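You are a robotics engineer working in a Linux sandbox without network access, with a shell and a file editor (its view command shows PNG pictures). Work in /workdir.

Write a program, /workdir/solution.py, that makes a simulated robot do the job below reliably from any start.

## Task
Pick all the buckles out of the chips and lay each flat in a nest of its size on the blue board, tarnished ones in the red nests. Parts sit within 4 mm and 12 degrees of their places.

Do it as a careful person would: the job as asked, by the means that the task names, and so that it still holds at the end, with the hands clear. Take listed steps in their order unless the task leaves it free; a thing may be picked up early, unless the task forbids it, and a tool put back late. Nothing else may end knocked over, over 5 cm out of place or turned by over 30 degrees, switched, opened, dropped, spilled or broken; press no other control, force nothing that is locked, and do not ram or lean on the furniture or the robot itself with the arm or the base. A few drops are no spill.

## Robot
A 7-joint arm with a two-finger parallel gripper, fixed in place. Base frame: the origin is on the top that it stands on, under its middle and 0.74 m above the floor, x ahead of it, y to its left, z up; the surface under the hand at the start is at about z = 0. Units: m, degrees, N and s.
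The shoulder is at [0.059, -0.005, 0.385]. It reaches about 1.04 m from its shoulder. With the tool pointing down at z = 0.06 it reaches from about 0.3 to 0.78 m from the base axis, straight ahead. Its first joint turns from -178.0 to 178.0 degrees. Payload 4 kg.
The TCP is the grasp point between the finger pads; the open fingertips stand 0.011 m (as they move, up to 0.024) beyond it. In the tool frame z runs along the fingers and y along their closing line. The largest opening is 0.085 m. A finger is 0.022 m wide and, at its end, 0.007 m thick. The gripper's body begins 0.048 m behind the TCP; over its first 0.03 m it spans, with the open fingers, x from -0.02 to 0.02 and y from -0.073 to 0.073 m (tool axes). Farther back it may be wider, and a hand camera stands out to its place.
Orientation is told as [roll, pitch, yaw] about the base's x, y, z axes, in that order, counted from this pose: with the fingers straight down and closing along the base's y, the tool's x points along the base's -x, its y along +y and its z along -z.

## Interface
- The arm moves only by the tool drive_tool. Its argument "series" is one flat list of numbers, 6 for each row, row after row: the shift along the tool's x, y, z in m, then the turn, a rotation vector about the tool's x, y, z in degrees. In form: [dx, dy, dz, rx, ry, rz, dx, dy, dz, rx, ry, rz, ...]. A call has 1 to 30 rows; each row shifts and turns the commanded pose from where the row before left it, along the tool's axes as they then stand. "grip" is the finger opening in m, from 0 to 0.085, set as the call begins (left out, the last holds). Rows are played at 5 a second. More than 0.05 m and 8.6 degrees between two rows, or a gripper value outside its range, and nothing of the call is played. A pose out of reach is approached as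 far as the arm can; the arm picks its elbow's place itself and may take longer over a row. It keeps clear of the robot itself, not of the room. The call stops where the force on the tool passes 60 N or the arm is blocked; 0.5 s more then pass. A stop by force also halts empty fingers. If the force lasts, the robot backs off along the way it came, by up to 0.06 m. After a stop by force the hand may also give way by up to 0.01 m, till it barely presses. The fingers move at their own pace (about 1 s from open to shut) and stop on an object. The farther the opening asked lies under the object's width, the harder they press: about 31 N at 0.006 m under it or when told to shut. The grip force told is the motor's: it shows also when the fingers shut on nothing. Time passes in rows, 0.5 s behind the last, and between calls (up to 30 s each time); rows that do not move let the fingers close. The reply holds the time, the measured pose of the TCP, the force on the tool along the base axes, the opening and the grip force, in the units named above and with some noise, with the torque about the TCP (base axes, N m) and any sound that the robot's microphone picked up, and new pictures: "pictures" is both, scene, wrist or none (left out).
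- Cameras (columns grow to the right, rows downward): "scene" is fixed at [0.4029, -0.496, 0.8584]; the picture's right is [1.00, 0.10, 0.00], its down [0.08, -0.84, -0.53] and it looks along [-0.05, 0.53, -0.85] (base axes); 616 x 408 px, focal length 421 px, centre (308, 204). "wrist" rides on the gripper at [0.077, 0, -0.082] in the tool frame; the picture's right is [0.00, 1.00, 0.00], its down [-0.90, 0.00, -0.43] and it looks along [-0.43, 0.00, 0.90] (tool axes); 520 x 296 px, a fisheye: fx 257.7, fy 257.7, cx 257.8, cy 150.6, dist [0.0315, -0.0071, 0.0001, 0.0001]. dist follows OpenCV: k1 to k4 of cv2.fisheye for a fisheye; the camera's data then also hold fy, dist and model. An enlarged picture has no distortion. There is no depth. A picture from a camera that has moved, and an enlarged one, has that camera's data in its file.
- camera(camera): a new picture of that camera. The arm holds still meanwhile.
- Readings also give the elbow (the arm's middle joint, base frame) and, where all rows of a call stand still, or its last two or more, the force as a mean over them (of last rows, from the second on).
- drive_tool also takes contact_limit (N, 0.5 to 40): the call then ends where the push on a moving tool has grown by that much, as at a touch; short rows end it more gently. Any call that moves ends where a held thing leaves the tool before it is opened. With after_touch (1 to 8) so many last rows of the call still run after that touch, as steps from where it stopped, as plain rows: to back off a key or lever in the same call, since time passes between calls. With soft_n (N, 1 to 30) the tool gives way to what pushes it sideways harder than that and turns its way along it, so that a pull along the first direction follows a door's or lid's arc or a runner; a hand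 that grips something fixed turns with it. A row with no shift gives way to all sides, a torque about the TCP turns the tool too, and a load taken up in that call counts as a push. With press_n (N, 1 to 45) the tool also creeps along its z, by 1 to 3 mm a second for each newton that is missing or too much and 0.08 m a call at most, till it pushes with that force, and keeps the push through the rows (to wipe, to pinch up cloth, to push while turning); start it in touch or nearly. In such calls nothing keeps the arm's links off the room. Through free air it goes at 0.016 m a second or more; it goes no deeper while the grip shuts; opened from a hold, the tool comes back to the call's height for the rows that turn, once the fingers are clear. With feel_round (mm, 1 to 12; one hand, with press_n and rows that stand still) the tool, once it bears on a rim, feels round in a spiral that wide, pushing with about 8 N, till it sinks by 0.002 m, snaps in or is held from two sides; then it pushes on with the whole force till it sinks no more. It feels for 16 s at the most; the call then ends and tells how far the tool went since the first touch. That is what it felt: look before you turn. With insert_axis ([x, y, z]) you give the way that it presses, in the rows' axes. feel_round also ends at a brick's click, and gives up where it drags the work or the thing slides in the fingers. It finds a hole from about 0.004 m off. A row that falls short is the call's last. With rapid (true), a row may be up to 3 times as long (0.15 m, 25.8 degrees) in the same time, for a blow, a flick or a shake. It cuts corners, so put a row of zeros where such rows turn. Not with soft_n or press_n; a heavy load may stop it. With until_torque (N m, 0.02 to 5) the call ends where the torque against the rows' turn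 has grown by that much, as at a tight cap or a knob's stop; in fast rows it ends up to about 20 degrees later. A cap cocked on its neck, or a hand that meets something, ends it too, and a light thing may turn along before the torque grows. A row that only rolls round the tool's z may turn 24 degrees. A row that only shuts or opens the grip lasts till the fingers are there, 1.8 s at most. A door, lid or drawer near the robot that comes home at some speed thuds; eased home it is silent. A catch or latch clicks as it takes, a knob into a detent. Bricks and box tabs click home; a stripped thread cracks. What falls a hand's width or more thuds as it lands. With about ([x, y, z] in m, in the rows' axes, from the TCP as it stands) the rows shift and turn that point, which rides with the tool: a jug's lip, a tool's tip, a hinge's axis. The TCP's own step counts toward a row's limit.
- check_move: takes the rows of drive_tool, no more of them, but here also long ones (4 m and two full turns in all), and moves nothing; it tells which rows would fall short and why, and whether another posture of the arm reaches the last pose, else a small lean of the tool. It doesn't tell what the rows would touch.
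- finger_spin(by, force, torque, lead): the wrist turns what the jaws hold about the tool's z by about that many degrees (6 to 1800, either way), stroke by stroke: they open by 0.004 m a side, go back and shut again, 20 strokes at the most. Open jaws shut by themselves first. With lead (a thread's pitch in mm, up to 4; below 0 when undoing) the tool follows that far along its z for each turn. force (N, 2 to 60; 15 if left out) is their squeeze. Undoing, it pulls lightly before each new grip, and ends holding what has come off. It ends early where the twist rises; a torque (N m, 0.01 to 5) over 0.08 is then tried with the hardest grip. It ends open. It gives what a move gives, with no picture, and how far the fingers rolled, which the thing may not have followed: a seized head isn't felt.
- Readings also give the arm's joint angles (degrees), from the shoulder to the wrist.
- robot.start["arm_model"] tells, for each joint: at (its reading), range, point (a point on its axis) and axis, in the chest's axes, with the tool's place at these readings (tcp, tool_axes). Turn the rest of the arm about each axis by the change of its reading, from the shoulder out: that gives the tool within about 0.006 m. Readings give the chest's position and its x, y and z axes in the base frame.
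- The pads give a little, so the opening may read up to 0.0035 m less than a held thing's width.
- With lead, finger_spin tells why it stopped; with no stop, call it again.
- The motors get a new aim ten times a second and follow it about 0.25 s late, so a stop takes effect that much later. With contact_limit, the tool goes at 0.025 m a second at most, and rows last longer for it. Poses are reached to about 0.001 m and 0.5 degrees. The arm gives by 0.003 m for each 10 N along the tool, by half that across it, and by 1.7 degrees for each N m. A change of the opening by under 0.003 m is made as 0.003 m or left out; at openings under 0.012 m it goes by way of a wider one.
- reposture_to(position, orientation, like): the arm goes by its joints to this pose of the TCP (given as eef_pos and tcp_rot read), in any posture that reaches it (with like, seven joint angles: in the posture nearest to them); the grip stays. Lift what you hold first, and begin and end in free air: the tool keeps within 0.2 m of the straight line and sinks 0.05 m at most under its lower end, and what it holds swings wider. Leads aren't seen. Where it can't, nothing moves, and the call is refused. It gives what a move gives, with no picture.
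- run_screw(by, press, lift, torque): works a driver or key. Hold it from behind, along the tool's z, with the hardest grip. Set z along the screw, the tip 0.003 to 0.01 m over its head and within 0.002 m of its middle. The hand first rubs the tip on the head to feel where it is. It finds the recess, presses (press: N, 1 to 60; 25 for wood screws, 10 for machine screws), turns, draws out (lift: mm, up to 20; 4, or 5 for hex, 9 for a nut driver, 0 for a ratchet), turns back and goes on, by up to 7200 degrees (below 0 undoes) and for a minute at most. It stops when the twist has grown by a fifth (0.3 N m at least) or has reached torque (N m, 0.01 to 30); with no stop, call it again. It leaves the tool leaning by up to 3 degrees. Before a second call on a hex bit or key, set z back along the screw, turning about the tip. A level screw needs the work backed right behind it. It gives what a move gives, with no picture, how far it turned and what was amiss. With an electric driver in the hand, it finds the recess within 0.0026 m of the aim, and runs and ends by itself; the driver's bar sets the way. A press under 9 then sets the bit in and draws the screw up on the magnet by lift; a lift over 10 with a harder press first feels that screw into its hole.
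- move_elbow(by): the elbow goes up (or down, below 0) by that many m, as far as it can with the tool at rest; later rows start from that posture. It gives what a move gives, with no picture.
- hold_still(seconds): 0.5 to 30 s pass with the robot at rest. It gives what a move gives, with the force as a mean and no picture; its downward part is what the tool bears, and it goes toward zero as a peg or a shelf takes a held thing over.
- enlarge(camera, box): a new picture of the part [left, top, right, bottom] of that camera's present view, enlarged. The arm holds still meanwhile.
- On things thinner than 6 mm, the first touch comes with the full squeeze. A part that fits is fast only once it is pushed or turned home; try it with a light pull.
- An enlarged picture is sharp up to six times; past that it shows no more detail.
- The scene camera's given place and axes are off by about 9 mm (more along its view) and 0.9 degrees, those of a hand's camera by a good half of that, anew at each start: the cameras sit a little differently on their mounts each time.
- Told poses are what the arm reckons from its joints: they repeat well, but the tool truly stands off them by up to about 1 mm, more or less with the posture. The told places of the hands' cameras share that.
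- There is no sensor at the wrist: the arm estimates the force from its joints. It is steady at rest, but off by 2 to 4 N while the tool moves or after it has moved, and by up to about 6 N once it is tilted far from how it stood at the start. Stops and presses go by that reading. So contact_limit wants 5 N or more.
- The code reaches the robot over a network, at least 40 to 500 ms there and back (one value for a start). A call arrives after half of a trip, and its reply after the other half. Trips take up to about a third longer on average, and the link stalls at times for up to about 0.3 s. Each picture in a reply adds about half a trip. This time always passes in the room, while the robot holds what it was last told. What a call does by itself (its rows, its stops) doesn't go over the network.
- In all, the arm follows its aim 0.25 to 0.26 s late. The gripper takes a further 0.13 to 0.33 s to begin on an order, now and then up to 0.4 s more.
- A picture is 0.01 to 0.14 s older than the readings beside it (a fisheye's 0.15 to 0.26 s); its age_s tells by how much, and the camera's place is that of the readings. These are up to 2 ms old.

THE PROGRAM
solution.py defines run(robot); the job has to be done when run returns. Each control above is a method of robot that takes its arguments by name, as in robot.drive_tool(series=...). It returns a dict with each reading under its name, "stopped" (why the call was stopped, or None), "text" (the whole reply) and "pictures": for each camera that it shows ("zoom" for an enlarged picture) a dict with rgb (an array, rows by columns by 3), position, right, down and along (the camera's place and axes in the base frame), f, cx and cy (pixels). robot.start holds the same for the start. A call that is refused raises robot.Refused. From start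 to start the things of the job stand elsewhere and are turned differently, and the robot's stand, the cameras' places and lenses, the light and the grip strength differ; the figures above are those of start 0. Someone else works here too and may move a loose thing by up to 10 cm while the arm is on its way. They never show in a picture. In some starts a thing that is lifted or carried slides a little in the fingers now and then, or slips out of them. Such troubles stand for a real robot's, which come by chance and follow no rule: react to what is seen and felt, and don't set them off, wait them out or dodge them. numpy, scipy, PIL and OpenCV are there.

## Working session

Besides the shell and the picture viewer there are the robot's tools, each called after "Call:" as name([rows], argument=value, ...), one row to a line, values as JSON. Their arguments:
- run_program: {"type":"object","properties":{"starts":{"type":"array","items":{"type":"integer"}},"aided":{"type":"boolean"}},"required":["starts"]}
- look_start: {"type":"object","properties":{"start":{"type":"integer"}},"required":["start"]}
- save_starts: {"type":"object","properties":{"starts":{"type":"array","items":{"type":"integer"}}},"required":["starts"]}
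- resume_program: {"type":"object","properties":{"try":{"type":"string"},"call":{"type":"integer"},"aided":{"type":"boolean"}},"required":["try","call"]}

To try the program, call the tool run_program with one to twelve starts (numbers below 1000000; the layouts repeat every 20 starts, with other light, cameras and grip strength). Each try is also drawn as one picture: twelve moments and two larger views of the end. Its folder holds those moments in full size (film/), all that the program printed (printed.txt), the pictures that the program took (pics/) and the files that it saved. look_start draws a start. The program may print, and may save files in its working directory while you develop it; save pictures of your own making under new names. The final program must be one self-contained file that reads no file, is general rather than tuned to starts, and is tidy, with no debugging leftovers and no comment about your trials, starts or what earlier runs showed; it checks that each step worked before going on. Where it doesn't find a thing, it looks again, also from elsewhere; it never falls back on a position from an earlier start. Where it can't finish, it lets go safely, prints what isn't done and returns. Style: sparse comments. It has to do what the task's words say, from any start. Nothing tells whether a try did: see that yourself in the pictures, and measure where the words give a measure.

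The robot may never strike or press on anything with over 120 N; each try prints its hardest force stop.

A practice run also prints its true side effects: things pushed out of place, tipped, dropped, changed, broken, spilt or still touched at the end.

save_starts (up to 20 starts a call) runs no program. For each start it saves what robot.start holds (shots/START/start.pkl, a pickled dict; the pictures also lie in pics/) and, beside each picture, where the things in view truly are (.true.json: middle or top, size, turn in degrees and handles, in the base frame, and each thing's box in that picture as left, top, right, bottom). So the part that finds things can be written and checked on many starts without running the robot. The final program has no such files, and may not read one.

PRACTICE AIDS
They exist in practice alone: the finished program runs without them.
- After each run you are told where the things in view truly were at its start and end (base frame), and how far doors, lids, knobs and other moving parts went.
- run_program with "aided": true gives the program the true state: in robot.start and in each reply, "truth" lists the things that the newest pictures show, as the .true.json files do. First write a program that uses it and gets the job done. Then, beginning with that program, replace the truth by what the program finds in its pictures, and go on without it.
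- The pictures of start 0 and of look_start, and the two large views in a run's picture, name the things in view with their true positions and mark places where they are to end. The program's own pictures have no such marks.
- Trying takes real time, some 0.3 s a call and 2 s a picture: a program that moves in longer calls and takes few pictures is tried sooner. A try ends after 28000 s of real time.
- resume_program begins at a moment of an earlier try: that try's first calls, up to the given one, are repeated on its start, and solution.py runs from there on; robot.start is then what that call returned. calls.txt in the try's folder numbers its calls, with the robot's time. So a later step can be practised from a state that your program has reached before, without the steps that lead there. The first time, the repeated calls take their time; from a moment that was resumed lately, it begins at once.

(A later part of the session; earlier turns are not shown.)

View /workdir/runs/011_start24/film.png

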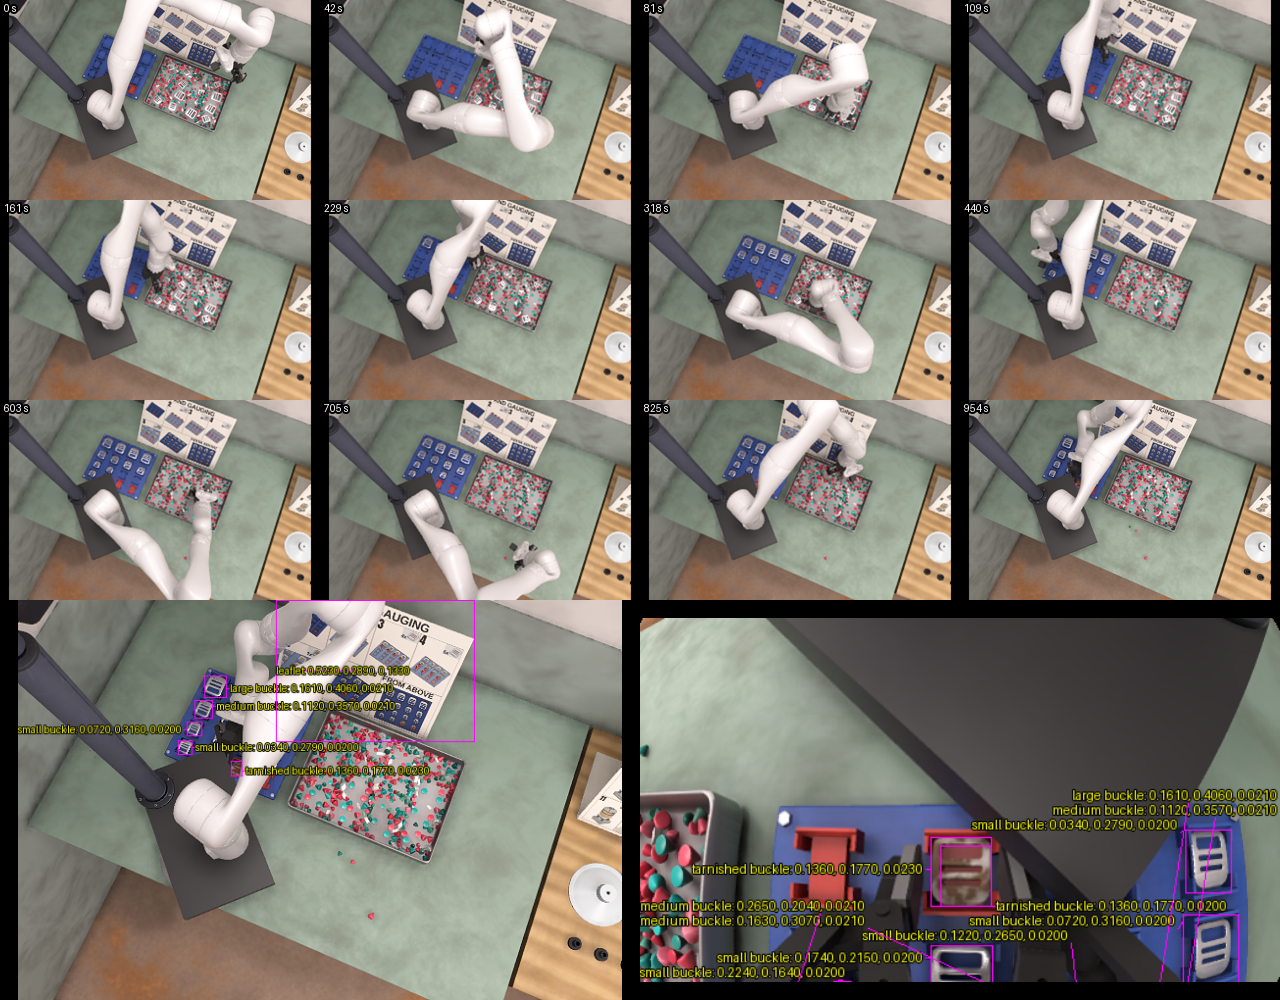

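```bash
cd /workdir && wc -l src/*.py && cat build.py && cat src/a_geometry.py src/b_robot.py
```

```text
  136 src/a_geometry.py
  104 src/b_robot.py
  177 src/c_view.py
  281 src/d_kit.py
  196 src/e_buckle.py
  168 src/f_arm.py
  152 src/g_grip.py
  316 src/h_job.py
 1530 total
import sys, glob, re
DEV = '''
import time as _time
_LOG = []
def note(*a):
    if not _LOG: _LOG.extend([open('log.txt', 'w'), _time.time()])
    _LOG[0].write('%4d ' % (_time.time() - _LOG[1]) + ' '.join(str(x) for x in a) + '\\n'); _LOG[0].flush()
def truth(job, point, nest=None):
    things = [k for k in job.arm.shot.get('truth') or [] if apart(k['centre'], point) < 0.03]
    if not things: return ''
    k = min(things, key=lambda k: np.linalg.norm(k['centre'] - point))
    if nest: return f"| TRUE {((job.room.board.pose @ nest.seat).local(k['centre']) / MM).round(1)} yaw {wrap(k['yaw'] - job.room.board.pose.yaw):.0f} tilt {k['tilt']} z {k['foot_top_z']}"
    return f"| true {k['name'][:4]} {(np.array(k['centre']) / MM).round()} yaw {k['yaw']} tilt {k['tilt']}"
np.set_printoptions(suppress=True, linewidth=200, legacy='1.25')
'''
parts = sorted(glob.glob('/workdir/src/[a-y]_*.py'))
text = ''.join(open(p).read() for p in parts)
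mode = sys.argv[1] if len(sys.argv) > 1 else 'dev'
if mode == 'final':
    open('/workdir/solution.py', 'w').write(''.join(l for l in text.splitlines(True) if '# DEV' not in l))
else:
    open('/workdir/core.py', 'w').write(text + '\n\ndef note(*a): print(*a)\nnp.set_printoptions(suppress=True, linewidth=200, legacy="1.25")\n')
    if mode != 'core':
        open('/workdir/solution.py', 'w').write(text + DEV + (open(mode).read() if mode != 'dev' else ''))
"""Picks the buckles out of the chips and lays each in a nest of its size on the blue board."""
import copy
import itertools

import cv2
import numpy as np
from scipy import fft
from scipy.optimize import least_squares
from scipy.spatial.transform import Rotation

MM = 0.001
UP = np.array([0.0, 0.0, 1.0])
DOWN = np.diag([-1.0, 1.0, -1.0])


# ---------------------------------------------------------------- geometry

def turn(vector):
    return cv2.Rodrigues(np.asarray(vector, float))[0]


def turn_vector(R):
    return Rotation.from_matrix(R).as_rotvec()


def about(axis, degrees):
    return turn(np.eye(3)['xyz'.index(axis)] * np.radians(degrees))


def unit(v):
    return v / (np.linalg.norm(v, axis=-1, keepdims=True) + 1e-12)


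def bearing(v):
    return np.degrees(np.arctan2(v[1], v[0]))


def wrap(degrees):
    return (degrees + 180) % 360 - 180


def apart(a, b):
    return np.hypot(a[0] - b[0], a[1] - b[1])


def swing(a, b):
    """The rotation vector of the shortest turn from direction a to direction b."""
    axis = np.cross(a, b)
    return unit(axis) * np.arctan2(np.linalg.norm(axis), a @ b)


def aimed(heading, lean=0.0):
    """Tool axes with the camera looking along the heading and the wrist leaning that way."""
    return about('z', heading) @ DOWN @ about('y', lean)


class Pose:
    def __init__(self, p=(0, 0, 0), R=np.eye(3)):
        self.p, self.R = np.array(p, float), R

    def __matmul__(self, other):
        return Pose(self(other.p), self.R @ other.R)

    def __call__(self, points):
        return np.asarray(points) @ self.R.T + self.p

    def local(self, points):
        return (np.asarray(points) - self.p) @ self.R

    def inverse(self):
        return Pose(-self.p @ self.R, self.R.T)

    def shifted(self, by):
        return Pose(self.p + by, self.R)

    def at_height(self, z):
        return Pose((self.p[0], self.p[1], z), self.R)

    def nudged(self, by):
        return self @ Pose(by[:3], turn(by[3:6]))

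    @property
    def yaw(self):
        return bearing((turn(swing(self.R[:, 2], UP)) @ self.R)[:, 0])

    @property
    def tilt(self):
        return np.degrees(np.arccos(np.clip(self.R[2, 2], -1, 1)))


def box(xs, ys, zs):
    return np.sort([xs, ys, zs], axis=1).T


def box_gap(points, corners):
    d = np.maximum(corners[0] - points, points - corners[1])
    return np.linalg.norm(np.maximum(d, 0), axis=-1) + np.minimum(d.max(-1), 0)


def box_points(corners, step):
    axes = [np.linspace(a, b, 2 + int((b - a) / step)) for a, b in corners.T]
    grid = np.stack(np.meshgrid(*axes), -1).reshape(-1, 3)
    return grid[box_gap(grid, corners) > -1e-9]


def hidden(eye, points, boxes):
    """Which of the points lie behind one of the boxes."""
    slope = 1 / (eye - points + 1e-12)
    result = np.zeros(len(points), bool)
    for low, high in boxes:
        a, b = (low + 0.15 * MM - points) * slope, (high - 0.15 * MM - points) * slope
        enter, leave = np.minimum(a, b).max(1), np.maximum(a, b).min(1)
        result |= (leave > enter) & (leave > 0) & (enter < 1)
    return result


def rounded(half_width, y0, y1, r0, r1, step):
    """Points round a rounded rectangle, with their outward normals."""
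    corners = [(half_width - r1, y1 - r1, r1), (r1 - half_width, y1 - r1, r1),
               (r0 - half_width, y0 + r0, r0), (half_width - r0, y0 + r0, r0)]
    points, normals = [], []
    for i, (x, y, r) in enumerate(corners):
        count = max(1, round(r * np.pi / 2 / step))
        for angle in (i + (np.arange(count) + 0.5) / count) * np.pi / 2:
            normals.append(np.array([np.cos(angle), np.sin(angle)]))
            points.append((x, y) + r * normals[-1])
        normal = np.array([np.cos((i + 1) * np.pi / 2), np.sin((i + 1) * np.pi / 2)])
        x2, y2, r2 = corners[(i + 1) % 4]
        a, b = (x, y) + r * normal, (x2, y2) + r2 * normal
        count = round(np.linalg.norm(b - a) / step)
        for share in (np.arange(count) + 0.5) / max(count, 1):
            normals.append(normal)
            points.append(a + share * (b - a))
    return np.array(points), np.array(normals)


# ---------------------------------------------------------------- the robot's own shape

SHOULDER = np.array([0.06, 0.0, 0.385])
UPPER_ARM, FOREARM, WRIST_TO_TCP = 0.421, 0.314, 0.31
BASE_PLATE = box((-0.08, 0.12), (-0.13, 0.22), (0.0685, 0.10))
BASE_POSTS = [((0.0, 0.0), 0.115, 0.0, 0.07), ((0.06, 0.0), 0.06, 0.1, 0.45),
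              ((-0.058, 0.175), 0.034, 0.1, 1.2), ((-0.058, 0.175), 0.045, 0.1, 0.108)]
CAMERA = Pose((0.0768, 0.0, -0.0814), about('y', -25.5) @ about('z', 90))
WIDE_OPEN = 0.085
PAD = 0.011


def fingertip(opening):
    """How far the fingertips stand beyond the TCP."""
    return 0.011 + 0.05715 * (np.sqrt(1 - (opening / 0.1143 - 0.0924) ** 2) - 0.759)


def hand_boxes(opening):
    tip, inner, links = fingertip(opening), opening / 2, 0.052 + opening / 4
    boxes = [box((-PAD, PAD), (s * inner, s * (inner + 0.0075)), (tip - 0.038, tip)) for s in (-1, 1)]
    boxes += [box((-0.0135, 0.0135), (s * inner, s * (inner + 0.02)), (-0.04, tip - 0.036)) for s in (-1, 1)]
    return boxes + [box((-0.0175, 0.0175), (-links, links), (-0.057, -0.036)),
                    box((-0.0195, 0.0195), (-links, links), (-0.10, -0.057)),
                    box((-0.035, 0.035), (-0.035, 0.035), (-0.16, -0.10)),
                    box((0.058, 0.096), (-0.016, 0.016), (-0.10, -0.066)),
                    box((0.03, 0.08), (-0.05, 0.05), (-0.165, -0.14)),
                    box((-0.052, -0.033), (-0.017, 0.017), (-0.117, -0.08))]


class Hand:
    """The hand and wrist as points with radii, in the tool frame."""
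    shapes = {}

    def __init__(self, opening):
        boxes = hand_boxes(opening)
        self.fingers = np.vstack([box_points(b, 0.004) for b in boxes[:2]])
        ends = np.vstack([box_points(b, 1.5 * MM) for b in boxes[:2]])
        self.tips = ends[ends[:, 2] > fingertip(opening) - 0.013]
        self.soles = ends[ends[:, 2] > fingertip(opening) - 1e-6][::3]
        body = np.vstack([box_points(b, 0.008) for b in boxes[2:]])
        wrist = [(0, 0, z) for z in np.arange(-0.19, -0.33, -0.02)]
        self.body = np.vstack([body, wrist])
        self.radii = np.r_[np.zeros(len(body)), np.full(len(wrist), 0.05)]

    @classmethod
    def at(cls, opening):
        key = round(opening / MM)
        if key not in cls.shapes:
            cls.shapes[key] = cls(key * MM)
        return cls.shapes[key]


def wrist_of(tool):
    return tool.p - WRIST_TO_TCP * tool.R[:, 2]


def within_reach(tool):
    arm = wrist_of(tool) - SHOULDER
    span = np.linalg.norm(arm)
    if not 0.256 < span < 0.715 or np.hypot(*arm[:2]) < 0.17:
        return False
    along = (UPPER_ARM ** 2 - FOREARM ** 2 + span ** 2) / (2 * span)
    elbow = unit(arm) * along + unit(UP - unit(arm) * unit(arm)[2]) * np.sqrt(UPPER_ARM ** 2 - along ** 2)
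    return unit(arm - elbow) @ tool.R[:, 2] > np.cos(np.radians(108))


def base_gap(points):
    gap = box_gap(points, BASE_PLATE)
    for centre, radius, bottom, top in BASE_POSTS:
        beside = np.linalg.norm(points[:, :2] - centre, axis=1) - radius
        gap = np.minimum(gap, np.maximum.reduce([beside, bottom - points[:, 2], points[:, 2] - top]))
    return gap


def lean_and_heading(R):
    lean = swing(-UP, R[:, 2])
    return lean, bearing(-(turn(-lean) @ R)[:, 0])


def azimuth(tool):
    return bearing(wrist_of(tool) - SHOULDER)


def winding(tool):
    """The hand's heading against the arm's; the last joint ends where it passes 0 or 360."""
    return (lean_and_heading(tool.R)[1] - azimuth(tool)) % 360


def between(a, b, step, degrees, twist=None):
    """Evenly spaced poses from a to b, the heading changing by twist on the way."""
    (lean_a, heading_a), (lean_b, heading_b) = lean_and_heading(a.R), lean_and_heading(b.R)
    if twist is None:
        twist = wrap(heading_b - heading_a)
    angle = np.hypot(twist, np.degrees(np.linalg.norm(lean_b - lean_a))) * 1.05
    count = max(1, int(np.ceil(max(np.linalg.norm(b.p - a.p) / step, angle / degrees))))
    return [Pose(a.p + s * (b.p - a.p), turn(lean_a + s * (lean_b - lean_a)) @ aimed(heading_a + s * twist))
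            for s in np.arange(1, count + 1) / count]


def rows_along(start, path):
    steps = [a.inverse() @ b for a, b in zip([start] + path, path)]
    return [[float(x) for x in np.r_[s.p, np.degrees(turn_vector(s.R))]] for s in steps]
```

```bash
cd /workdir && cat src/c_view.py src/d_kit.py
```

```text
# ---------------------------------------------------------------- pictures

class View:
    """A picture with its camera; mount corrects the camera's told pose and gains its colour cast."""

    def __init__(self, picture, tool=None, opening=WIDE_OPEN, mount=np.zeros(6), gains=np.ones(3)):
        axes = np.array([picture['right'], picture['down'], picture['along']], float).T
        u, _, vt = np.linalg.svd(axes)
        self.told = Pose(picture['position'], u @ vt)
        self.rgb = (picture['rgb'] * gains).astype(np.float32)
        self.f, self.centre = picture['f'], np.array([picture['cx'], picture['cy']])
        self.dist = picture['dist'] if picture.get('model') == 'fisheye' else None
        self.size = np.array(self.rgb.shape[1::-1])
        self.tool, self.opening, self.mount = tool, opening, mount
        self.cache = {}

    @property
    def pose(self):
        return self.told.nudged(self.mount)

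    def project(self, points, pose=None):
        q = (pose or self.pose).local(points)
        if self.dist is None:
            return self.centre + self.f * q[..., :2] / np.maximum(q[..., 2:], 1e-4)
        r = np.linalg.norm(q[..., :2], axis=-1, keepdims=True) + 1e-12
        angle = np.arctan2(r, q[..., 2:])
        bent = angle * np.polyval([*self.dist[::-1], 1], angle ** 2)
        return self.centre + self.f * q[..., :2] * bent / r

    def inside(self, pixels, margin=2):
        return ((pixels > margin) & (pixels < self.size - 1 - margin)).all(-1)

    def shows(self, points):
        """Which points are in the picture and not behind the hand or the base plate."""
        eye = self.pose.p
        seen = self.inside(self.project(points)) & ~hidden(eye, points, [BASE_PLATE])
        if self.tool is not None:
            grown = [b + [[-MM], [MM]] for b in hand_boxes(self.opening)[:6]]
            seen &= ~hidden(self.tool.local(eye), self.tool.local(points), grown)
        return seen

    def sample(self, image, pixels):
        pixels = np.asarray(pixels, np.float32)
        if pixels.size == 0:
            return np.zeros(pixels.shape[:-1] + image.shape[2:])
        if pixels.ndim == 2:
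            return self.sample(image, pixels[None])[0]
        return cv2.remap(image, pixels[..., 0], pixels[..., 1], cv2.INTER_LINEAR, borderMode=cv2.BORDER_REPLICATE)

    def colour(self, name):
        if 'blue' not in self.cache:
            smooth = cv2.GaussianBlur(self.rgb / 255, (0, 0), 0.8)
            hue, saturation, value = cv2.split(cv2.cvtColor(smooth, cv2.COLOR_RGB2HSV))
            for key, middle, spread, least in COLOURS:
                mask = (np.abs(wrap(hue - middle)) < spread) & (saturation > least) & (value > 0.07)
                self.cache[key] = mask.astype(np.float32)
            self.cache['chip'] = np.maximum(self.cache['pink'], self.cache['teal'])
            self.cache['board'] = np.maximum(self.cache['blue'], self.cache['red'])
            red, green, blue = cv2.split(np.log(smooth + 0.05))
            self.cache['redness'] = np.log((smooth[..., 0] + 0.1) / (smooth[..., 1] + 0.1))
            self.cache['tarnish'] = np.minimum((red - blue) / 2, green - blue)
        return self.cache[name]

    @property
    def gradients(self):
        """The structure tensor of the logarithmic colours."""
        if 'gradients' not in self.cache:
            image = cv2.GaussianBlur(np.log(self.rgb + 20), (0, 0), 0.9)
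            gy, gx = np.gradient(image, axis=(0, 1))
            self.cache['gradients'] = np.dstack([(gx * gx).mean(2), (gx * gy).mean(2), (gy * gy).mean(2)])
        return self.cache['gradients']

    def edge_strength(self, pixels, normals):
        xx, xy, yy = np.moveaxis(self.sample(self.gradients, pixels), -1, 0)
        nx, ny = normals[..., 0], normals[..., 1]
        across = np.maximum(xx * nx * nx + 2 * xy * nx * ny + yy * ny * ny, 0)
        return np.maximum(np.sqrt(across) - np.sqrt(np.maximum(xx + yy - across, 0)), 0)

    def outline(self, points, tangents, pose=None):
        pixels = self.project(points, pose)
        along = unit(self.project(points + 1e-4 * tangents, pose) - pixels)
        return pixels, along[:, ::-1] * (1, -1)


COLOURS = [('blue', 225, 22, 0.25), ('red', 5, 15, 0.45), ('pink', 346, 11, 0.36), ('teal', 168, 24, 0.40)]


def fit_edges(model, start, spread, reaches, contrast):
    """Moves the parameters until the model's edges lie on the pictures' edges.

    model(x) gives (view, camera pose, points, tangents) for each picture; spread is how far
    each parameter is expected to be from start, and reaches how many metres to search."""
    x = np.array(start, float)
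    spread = np.asarray(spread, float)
    for reach in reaches:
        now = model(x)
        tried = [model(x + d) for d in np.diag(spread * 1e-3)]
        slopes, offsets, likelihoods, widths = [], [], [], []
        for i, (view, camera, points, tangents) in enumerate(now):
            if len(points) == 0:
                continue
            pixels, normals = view.outline(points, tangents, camera)
            width = max(0.7, reach * view.f / np.linalg.norm(points.mean(0) - camera.p) / 2)
            steps = np.linspace(-2.5 * width, 2.5 * width, 41)
            profile = view.edge_strength(pixels[:, None] + steps[:, None] * normals[:, None], normals[:, None])
            profile = cv2.GaussianBlur(profile.astype(np.float32), (5, 1), 0.25 / (steps[1] - steps[0]) + 0.3)
            before, middle, after = profile[:, :-2], profile[:, 1:-1], profile[:, 2:]
            peak = (middle > before) & (middle >= after) & view.inside(pixels)[:, None]
            shift = np.clip((after - before) / (4 * middle - 2 * before - 2 * after + 1e-9), -0.5, 0.5)
            offsets.append(steps[1:-1] + shift * (steps[1] - steps[0]))
            likelihoods.append(peak * middle ** 2 / (middle ** 2 + contrast ** 2) * (1 + np.minimum(middle / contrast, 4)) / 3)
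            slopes.append(np.stack([((view.project(t[i][2], t[i][1]) - pixels) * normals).sum(1) for t in tried], 1) * 1e3)
            widths.append(np.full(len(points), width))
        if not slopes:
            break
        J, offset, likelihood = np.vstack(slopes), np.vstack(offsets), np.vstack(likelihoods)
        width, step = np.concatenate(widths), np.zeros(len(x))
        for _ in range(4):
            weight = likelihood * np.exp(-0.5 * ((offset - (J @ step)[:, None]) / width[:, None]) ** 2)
            weight /= (weight.sum(1, keepdims=True) + 0.15) * (2 * width[:, None]) ** 2
            normal = J.T @ (J * weight.sum(1, keepdims=True)) + np.eye(len(x))
            step = np.linalg.solve(normal, J.T @ (weight * offset).sum(1) - (x - start) / spread)
        x += step * spread
    return x


def edge_support(view, points, tangents, contrast):
    """For each point, from 0 to 1, how clearly an edge of its direction runs through it."""
    pixels, normals = view.outline(points, tangents)
    strength = view.edge_strength(pixels, normals)
    return strength ** 2 / (strength ** 2 + contrast ** 2)


def best_outline(poses, points, inward, views):
    """The pose at which a grey or white thing's outline parts it best from the green table."""
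    total = np.zeros(len(poses))
    for view in views:
        seen = view.shows(poses[len(poses) // 2](points))
        for side in (1, -1):
            places = np.stack([pose(points[seen] + side * inward[seen]) for pose in poses])
            total += side * np.clip(view.sample(view.colour('redness'), view.project(places)), -0.2, 0.02).sum(1)
    return poses[int(total.argmax())]


def floor_grid(centre, half, step, z):
    xs = np.arange(-half, half + step / 2, step)
    x, y = np.meshgrid(xs + centre[0], xs + centre[1])
    return np.dstack([x, y, np.full_like(x, z)])


def colour_map(views, name, grid):
    """On a grid of places, the share of the pictures that show that colour there, and where any shows them."""
    total, count = np.zeros(grid.shape[:2], np.float32), np.zeros(grid.shape[:2], np.float32)
    for view in views:
        seen = view.shows(grid.reshape(-1, 3)).reshape(grid.shape[:2])
        total += seen * view.sample(view.colour(name), view.project(grid))
        count += seen
    return total / np.maximum(count, 1), count > 0


def best_placement(grid, maps, pattern, half):
    """The level pose at which pattern(x, y), one weight for each map, agrees best with the maps."""
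    step = grid[0, 1, 0] - grid[0, 0, 0]
    cells = int(half / step)
    patch = floor_grid((0, 0), cells * step, step, 0)
    stack = cv2.copyMakeBorder(np.dstack(maps).astype(np.float32), *[cells] * 4, cv2.BORDER_CONSTANT)
    best = (-np.inf, None)
    for yaw in range(0, 360, 3):
        local = patch @ about('z', yaw)
        template = np.dstack(pattern(local[..., 0], local[..., 1])).astype(np.float32)
        _, score, _, (column, row) = cv2.minMaxLoc(cv2.matchTemplate(stack, template, cv2.TM_CCORR))
        score /= np.maximum(template, 0).sum()
        if score > best[0]:
            best = (score, Pose(grid[row, column] * (1, 1, 0), about('z', yaw)))
    return best


# ---------------------------------------------------------------- board and tray

SIZES = {'small': np.array([28.0, 33.0, 4.0]) * MM, 'medium': np.array([35.0, 41.3, 5.0]) * MM,
         'large': np.array([45.0, 53.1, 6.0]) * MM}
BOARD_HALF = np.array([0.1495, 0.129])
BOARD_TOP, SEAT, WALL_TOP = 0.0114, 0.0163, 0.0242
NEST_PITCH = 0.0722
NEST_ROWS = [('small', -0.09395), ('small', -0.04197), ('medium', 0.01615), ('large', 0.0865)]
RELIEF_CELLS = 1240
BOARD_CONTRAST = 0.02
TRAY_HALF, TRAY_RIM, TRAY_FLOOR, CHIP_TOP = np.array([0.1825, 0.139]), 0.036, 0.002, 0.018


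class Nest:
    def __init__(self, size, x, y, red):
        self.size, self.red = size, red
        self.place = np.array([x, y, 0.0])
        self.seat = Pose(self.place + (SEAT + SIZES[size][2] / 2) * UP)
        self.kind = 'tarnished' if red else size
        self.filled, self.tries, self.grips = False, 0, None
        width, length, _ = SIZES[size] / 2
        outer, end, gap, pad = width + 4.37 * MM, length + 4.45 * MM, 0.55 * length, width - 3.25 * MM
        self.half = np.array([outer, end])
        top, stub, wall, bevel = 2.15 * MM, 3.76 * MM, 3.47 * MM, WALL_TOP - 3.3 * MM
        self.boxes = [box((-pad, pad), (-length, length), (0, SEAT))]
        lines = []
        for s in (-1, 1):
            self.boxes += [box((-outer, outer), (s * end, s * (end - top)), (0, WALL_TOP)),
                           box((-outer, outer), (s * end, s * (end - wall)), (0, bevel))]
            for y, z, half in ((end, WALL_TOP, outer), (end - top, WALL_TOP, pad), (end, BOARD_TOP, outer),
                               (end - wall, SEAT, pad)):
                lines.append(((-0.9 * half, s * y, z), (0.9 * half, s * y, z), 8))
            lines.append(((s * pad, -gap, SEAT), (s * pad, gap, SEAT), 8))
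            for t in (-1, 1):
                self.boxes += [box((t * outer, t * (outer - top)), (s * gap, s * end), (0, WALL_TOP)),
                               box((t * outer, t * (outer - stub)), (s * gap, s * end), (0, bevel))]
                for x, z in ((outer, WALL_TOP), (outer - top, WALL_TOP), (outer - stub, BOARD_TOP), (outer, BOARD_TOP)):
                    lines.append(((t * x, s * (gap + MM), z), (t * x, s * (end - 4.5 * MM), z), 4))
                lines.append(((t * (outer - 0.6 * MM), s * gap, WALL_TOP), (t * (outer - 1.4 * MM), s * gap, WALL_TOP), 2))
        self.boxes = [b + self.place for b in self.boxes]
        self.points = np.vstack([np.linspace(a, b, n) for a, b, n in lines]) + self.place
        self.tangents = np.vstack([[unit(np.subtract(b, a))] * n for a, b, n in lines])


class Board:
    """The board's x runs along its rows of nests, its y from the small nests to the large."""

    def __init__(self, pose):
        self.pose = pose
        self.nests = [Nest(size, (column - 1.5) * NEST_PITCH, y, row == 0 and column >= 2)
                      for row, (size, y) in enumerate(NEST_ROWS) for column in range(4)]
        self.relief = np.zeros((RELIEF_CELLS, RELIEF_CELLS), np.float32)
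        for corners in [np.array([(*-BOARD_HALF, 0), (*BOARD_HALF, BOARD_TOP)])] + [b for n in self.nests for b in n.boxes]:
            (x0, y0), (x1, y1) = self.cells(corners + [[-0.4 * MM], [0.4 * MM]])
            self.relief[x0:x1 + 1, y0:y1 + 1] = np.maximum(self.relief[x0:x1 + 1, y0:y1 + 1], corners[1, 2])

    @staticmethod
    def cells(local):
        return np.clip(local[:, :2] / (0.25 * MM) + RELIEF_CELLS / 2, 0, RELIEF_CELLS - 1).astype(int)

    def height(self, points):
        return self.relief[tuple(self.cells(self.pose.local(points)).T)]

    @classmethod
    def find(cls, views):
        grid = floor_grid((0.2, 0), 0.7, 0.005, SEAT)
        blue, seen = colour_map(views, 'blue', grid)
        red = colour_map(views, 'red', grid)[0]
        red_nests = [n for n in cls(Pose()).nests if n.red]

        def pattern(x, y):
            beyond = np.maximum(abs(x) - BOARD_HALF[0], abs(y) - BOARD_HALF[1])
            nests = sum((abs(x - n.place[0]) < n.half[0]) & (abs(y - n.place[1]) < n.half[1]) for n in red_nests)
            return (beyond < 0) * (1.0 - nests) - 2.0 * ((beyond > 0) & (beyond < 0.02)), 8.0 * nests

        score, pose = best_placement(grid, [(blue - 0.3) * seen / 0.7, red], pattern, 0.23)
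        note('board', round(score, 2), pose.p.round(3), round(pose.yaw))  # DEV
        return cls(pose) if score > 0.3 else None

    def edges(self, view, nests, pose=None):
        """The points and tangents of those nests that the picture shows, in the board's frame."""
        pose = pose or self.pose
        eye, points, tangents = pose.local(view.pose.p), [], []
        for nest in nests:
            near = [n for n in self.nests if apart(n.place, nest.place) < 0.071]
            seen = ~hidden(eye, nest.points, [b for n in near for b in n.boxes])
            points.append(nest.points[seen])
            tangents.append(nest.tangents[seen])
        points, tangents = np.vstack(points), np.vstack(tangents)
        plain = cv2.erode(view.colour('board'), np.ones((5, 5)))
        seen = view.shows(pose(points)) & (view.sample(plain, view.project(pose(points))) > 0.9)
        return points[seen], tangents[seen]

    def align(self, view, nests, reach):
        """The shift along the board that lays these nests best on the picture's edges, or None."""
        points, tangents = self.edges(view, nests)
        if len(points) < 40:
            return None
        shifts = floor_grid((0, 0), reach, max(reach / 35, 0.25 * MM), 0).reshape(-1, 3)
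        _, normals = view.outline(self.pose(points), tangents @ self.pose.R.T)
        strength = view.edge_strength(view.project(self.pose(points + shifts[:, None])), normals)
        return shifts[(strength ** 2 / (strength ** 2 + BOARD_CONTRAST ** 2)).mean(1).argmax()]

    def refine(self, view, nests, pose, spread, reaches):
        points, tangents = self.edges(view, nests, pose)
        camera = view.pose

        def model(x):
            moved = pose.nudged(x)
            return [(view, camera, moved(points), tangents @ moved.R.T)]

        return pose.nudged(fit_edges(model, np.zeros(6), spread, reaches, BOARD_CONTRAST))

    def seen_in(self, view, point):
        """The board's pose as this picture shows it near the point."""
        nests = [n for n in self.nests if apart(self.pose(n.place), point) < 0.1]
        shift = self.align(view, nests, 3 * MM)
        if shift is None:
            return self.pose
        return self.refine(view, nests, self.pose @ Pose(shift), [MM, MM, 0.4 * MM, 1e-4, 1e-4, 0.004],
                           np.array([0.8, 0.6, 0.5]) * MM)

    def nest_near(self, point):
        return min(self.nests, key=lambda nest: apart(self.pose(nest.place), point))

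    def sighting(self, view, reach):
        """Points of the board and where the picture shows them, or None."""
        shifts = [(nest.place + SEAT * UP, self.align(view, [nest], reach)) for nest in self.nests]
        shifts = [(place, shift) for place, shift in shifts if shift is not None]
        if len(shifts) < 4:
            return None
        places, shifts = map(np.array, zip(*shifts))
        pixels = view.project(self.pose(places + shifts))
        spread = np.array([0.02, 0.02, 0.01, 0.01, 0.01, 0.04])
        fit = least_squares(lambda x: np.r_[(view.project(self.pose.nudged(x)(places)) - pixels).ravel(), x / spread],
                            np.r_[np.median(shifts, axis=0), 0, 0, 0], x_scale=spread, loss='soft_l1')
        pose = self.refine(view, self.nests, self.pose.nudged(fit.x), spread, np.array([1.5, 1, 1, 0.7, 0.7]) * MM)
        points, tangents = self.edges(view, self.nests, pose)
        support = edge_support(view, pose(points), tangents @ pose.R.T, BOARD_CONTRAST).mean()
        note('  board view', len(places), len(points), support.round(2), pose.p.round(4), round(pose.yaw, 2), round(pose.tilt, 2))  # DEV
        return (view, points[::5], view.project(pose(points[::5]))) if support > 0.45 else None

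    def calibrate(self, views, mount):
        """Fits the board's pose and the camera's mount to pictures from several sides."""
        for reach in (0.024, 0.005):
            sightings = [s for s in (self.sighting(view, reach) for view in views) if s]
            if len(sightings) < 3:
                return False

            def misses(x):
                pose = self.pose.nudged([x[6], x[7], 0, 0, 0, x[8]])
                return [(view.project(pose(points), view.told.nudged(x)) - pixels) / view.f
                        * np.linalg.norm(pose(points.mean(0)) - view.told.p) for view, points, pixels in sightings]

            def residuals(x):
                return np.concatenate([np.r_[m.mean(0) / (0.5 * MM), (m - m.mean(0)).ravel() / (0.1 * MM * len(m) ** 0.5)]
                                       for m in misses(x)] + [x[:3] / 0.004, x[3:6] / 0.006])

            x = least_squares(residuals, np.r_[mount, 0, 0, 0], x_scale=0.01).x
            worst = max(np.linalg.norm(m, axis=1).mean() for m in misses(x))
            note('calibrated', (x[:3] / MM).round(2), np.degrees(x[3:6]).round(2), 'miss', [(np.linalg.norm(m, axis=1).mean() / MM).round(2) for m in misses(x)])  # DEV
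            mount[:] = x[:6]
            self.pose = self.pose.nudged([x[6], x[7], 0, 0, 0, x[8]])
        note('board at', self.pose.p.round(4), round(self.pose.yaw, 2))  # DEV
        return worst < 1.5 * MM


class Tray:
    """The tray's x runs along its length, its y away from the robot."""

    def __init__(self, pose):
        self.pose = pose if pose.R[:, 1] @ pose.p > 0 else pose @ Pose(R=about('z', 180))

    @classmethod
    def find(cls, views):
        grid = floor_grid((0.3, 0), 0.65, 0.004, 0.01)
        speckle, count = 0, 0
        for view in views:
            redness, seen = colour_map([view], 'redness', grid)
            ripple = redness - cv2.GaussianBlur(redness, (0, 0), 2)
            seen = cv2.erode(seen.astype(np.uint8), np.ones((5, 5)))
            speckle += np.minimum(cv2.GaussianBlur(abs(ripple), (0, 0), 2) / 0.06, 1) * seen
            count += seen

        def pattern(x, y):
            beyond = np.maximum(abs(x) - TRAY_HALF[0], abs(y) - TRAY_HALF[1])
            return [1.0 * (beyond < -0.01) - 1.0 * ((beyond > 0) & (beyond < 0.03))]

        score, pose = best_placement(grid, [(speckle - 0.3 * count) / np.maximum(count, 1) / 0.7], pattern, 0.28)
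        note('tray', round(score, 2), pose.p.round(3), round(pose.yaw))  # DEV
        return cls(pose) if score > 0.3 else None

    def align(self, views, steps):
        points, normals = rounded(TRAY_HALF[0], -TRAY_HALF[1], TRAY_HALF[1], 0.012, 0.012, 0.01)
        points, normals = np.c_[points, np.full(len(points), TRAY_RIM)], np.c_[normals, np.zeros(len(points))]
        for step in steps:
            tries = [self.pose.nudged(np.array([x, y, 0, 0, 0, 4 * yaw]) * step)
                     for x, y, yaw in itertools.product(range(-3, 4), range(-3, 4), range(-2, 3))]
            self.pose = best_outline(tries, points, -step * normals, views)
        note('tray aligned', self.pose.p.round(4), round(self.pose.yaw, 1))  # DEV

    def gains(self, views):
        """The factors on red, green and blue that make the tray's floor grey."""
        floor = self.pose(floor_grid((0, 0), 0.11, 0.002, 0.005).reshape(-1, 3))
        colours = np.vstack([view.sample(view.rgb, view.project(floor[view.shows(floor)])) for view in views])
        high, low = colours.max(1), colours.min(1)
        grey = colours[(low > 0.75 * high) & (low > 40) & (high < 235)]
        return np.median(grey.mean(1, keepdims=True) / grey, axis=0) if len(grey) > 100 else np.ones(3)

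    def holds(self, point, margin=0.0):
        return (np.abs(self.pose.local(point)[..., :2]) < TRAY_HALF - margin).all(-1)


class Sheet:
    """The leaning card behind the board; its frame lies at the middle of its lower edge, z up its face."""

    def __init__(self, board):
        self.foot = board.pose @ Pose((0.14, 0.168, 0))
        self.half = 0.33

    @property
    def pose(self):
        return self.foot @ Pose(R=about('x', -21))

    def align(self, views):
        self.half = 0.212
        lean = about('x', -21)
        lower = [((x, 0, 0), (0, 0, 1)) for x in np.linspace(-0.2, 0.2, 40)]
        sides = [((s * self.half, 0, z), (-s, 0, 0)) for s in (-1, 1) for z in np.linspace(0.01, 0.16, 20)]
        points, inward = (np.array(part) @ lean.T for part in zip(*lower, *sides))
        for step, count in ((0.005, 22), (0.002, 5)):
            tries = [self.foot.nudged(np.array([x, y, 0, 0, 0, 5 * yaw]) * step)
                     for x, y, yaw in itertools.product(range(-count, count + 1), range(-5, 6), range(-3, 4))]
            self.foot = best_outline(tries, points, 0.004 * inward, views)

    def gap(self, points):
        x, y, z = self.pose.local(points).T
        outside = np.array([abs(x) - self.half, -y, z - 0.305])
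        return np.linalg.norm(np.maximum(outside, 0), axis=0) + np.minimum(outside.max(0), 0)


class Room:
    """What is known of the things that the hand has to keep clear of."""

    def __init__(self):
        self.board = self.tray = self.sheet = None

    def ground(self, points):
        """The height of the table, tray or board under the points."""
        tray = np.where(self.tray.holds(points, 0.011), TRAY_FLOOR, TRAY_RIM * self.tray.holds(points, -0.002))
        return np.maximum(tray, self.board.height(points))

    def rise(self, points):
        """How far the points have to rise to be above the ground."""
        return (self.ground(points) - points[:, 2]).max()

    def gap(self, points):
        gap = np.minimum(base_gap(points), points[:, 2])
        if self.tray:
            beyond = (np.abs(self.tray.pose.local(points)[:, :2]) - TRAY_HALF).max(1)
            gap = np.minimum.reduce([gap, np.maximum(np.abs(beyond + 0.004) - 0.004, points[:, 2] - TRAY_RIM),
                                     np.maximum(beyond, points[:, 2] - CHIP_TOP - 0.008)])
        if self.board:
            local = self.board.pose.local(points)
            gap = np.minimum.reduce([gap, box_gap(local, box((-0.14, 0.14), (-0.12, 0.12), (0, WALL_TOP))),
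                                     box_gap(local, np.array([(*-BOARD_HALF, 0), (*BOARD_HALF, BOARD_TOP)])),
                                     self.sheet.gap(points), 0.355 - local[:, 1], local[:, 0] + 0.35])
        return gap

    def body_gap(self, tool, opening):
        """The room round all of the hand but the fingers, which only have to keep off the robot."""
        hand = Hand.at(opening)
        return min((self.gap(tool(hand.body)) - hand.radii).min(), base_gap(tool(hand.fingers)).min())

    def clearance(self, tool, opening, load=np.zeros((0, 3))):
        return min(self.body_gap(tool, opening), self.gap(tool(np.vstack([Hand.at(opening).fingers, load]))).min())

    def admits(self, tool, *openings):
        return within_reach(tool) and all(self.body_gap(tool, opening) > 2.6 * MM for opening in openings)
```

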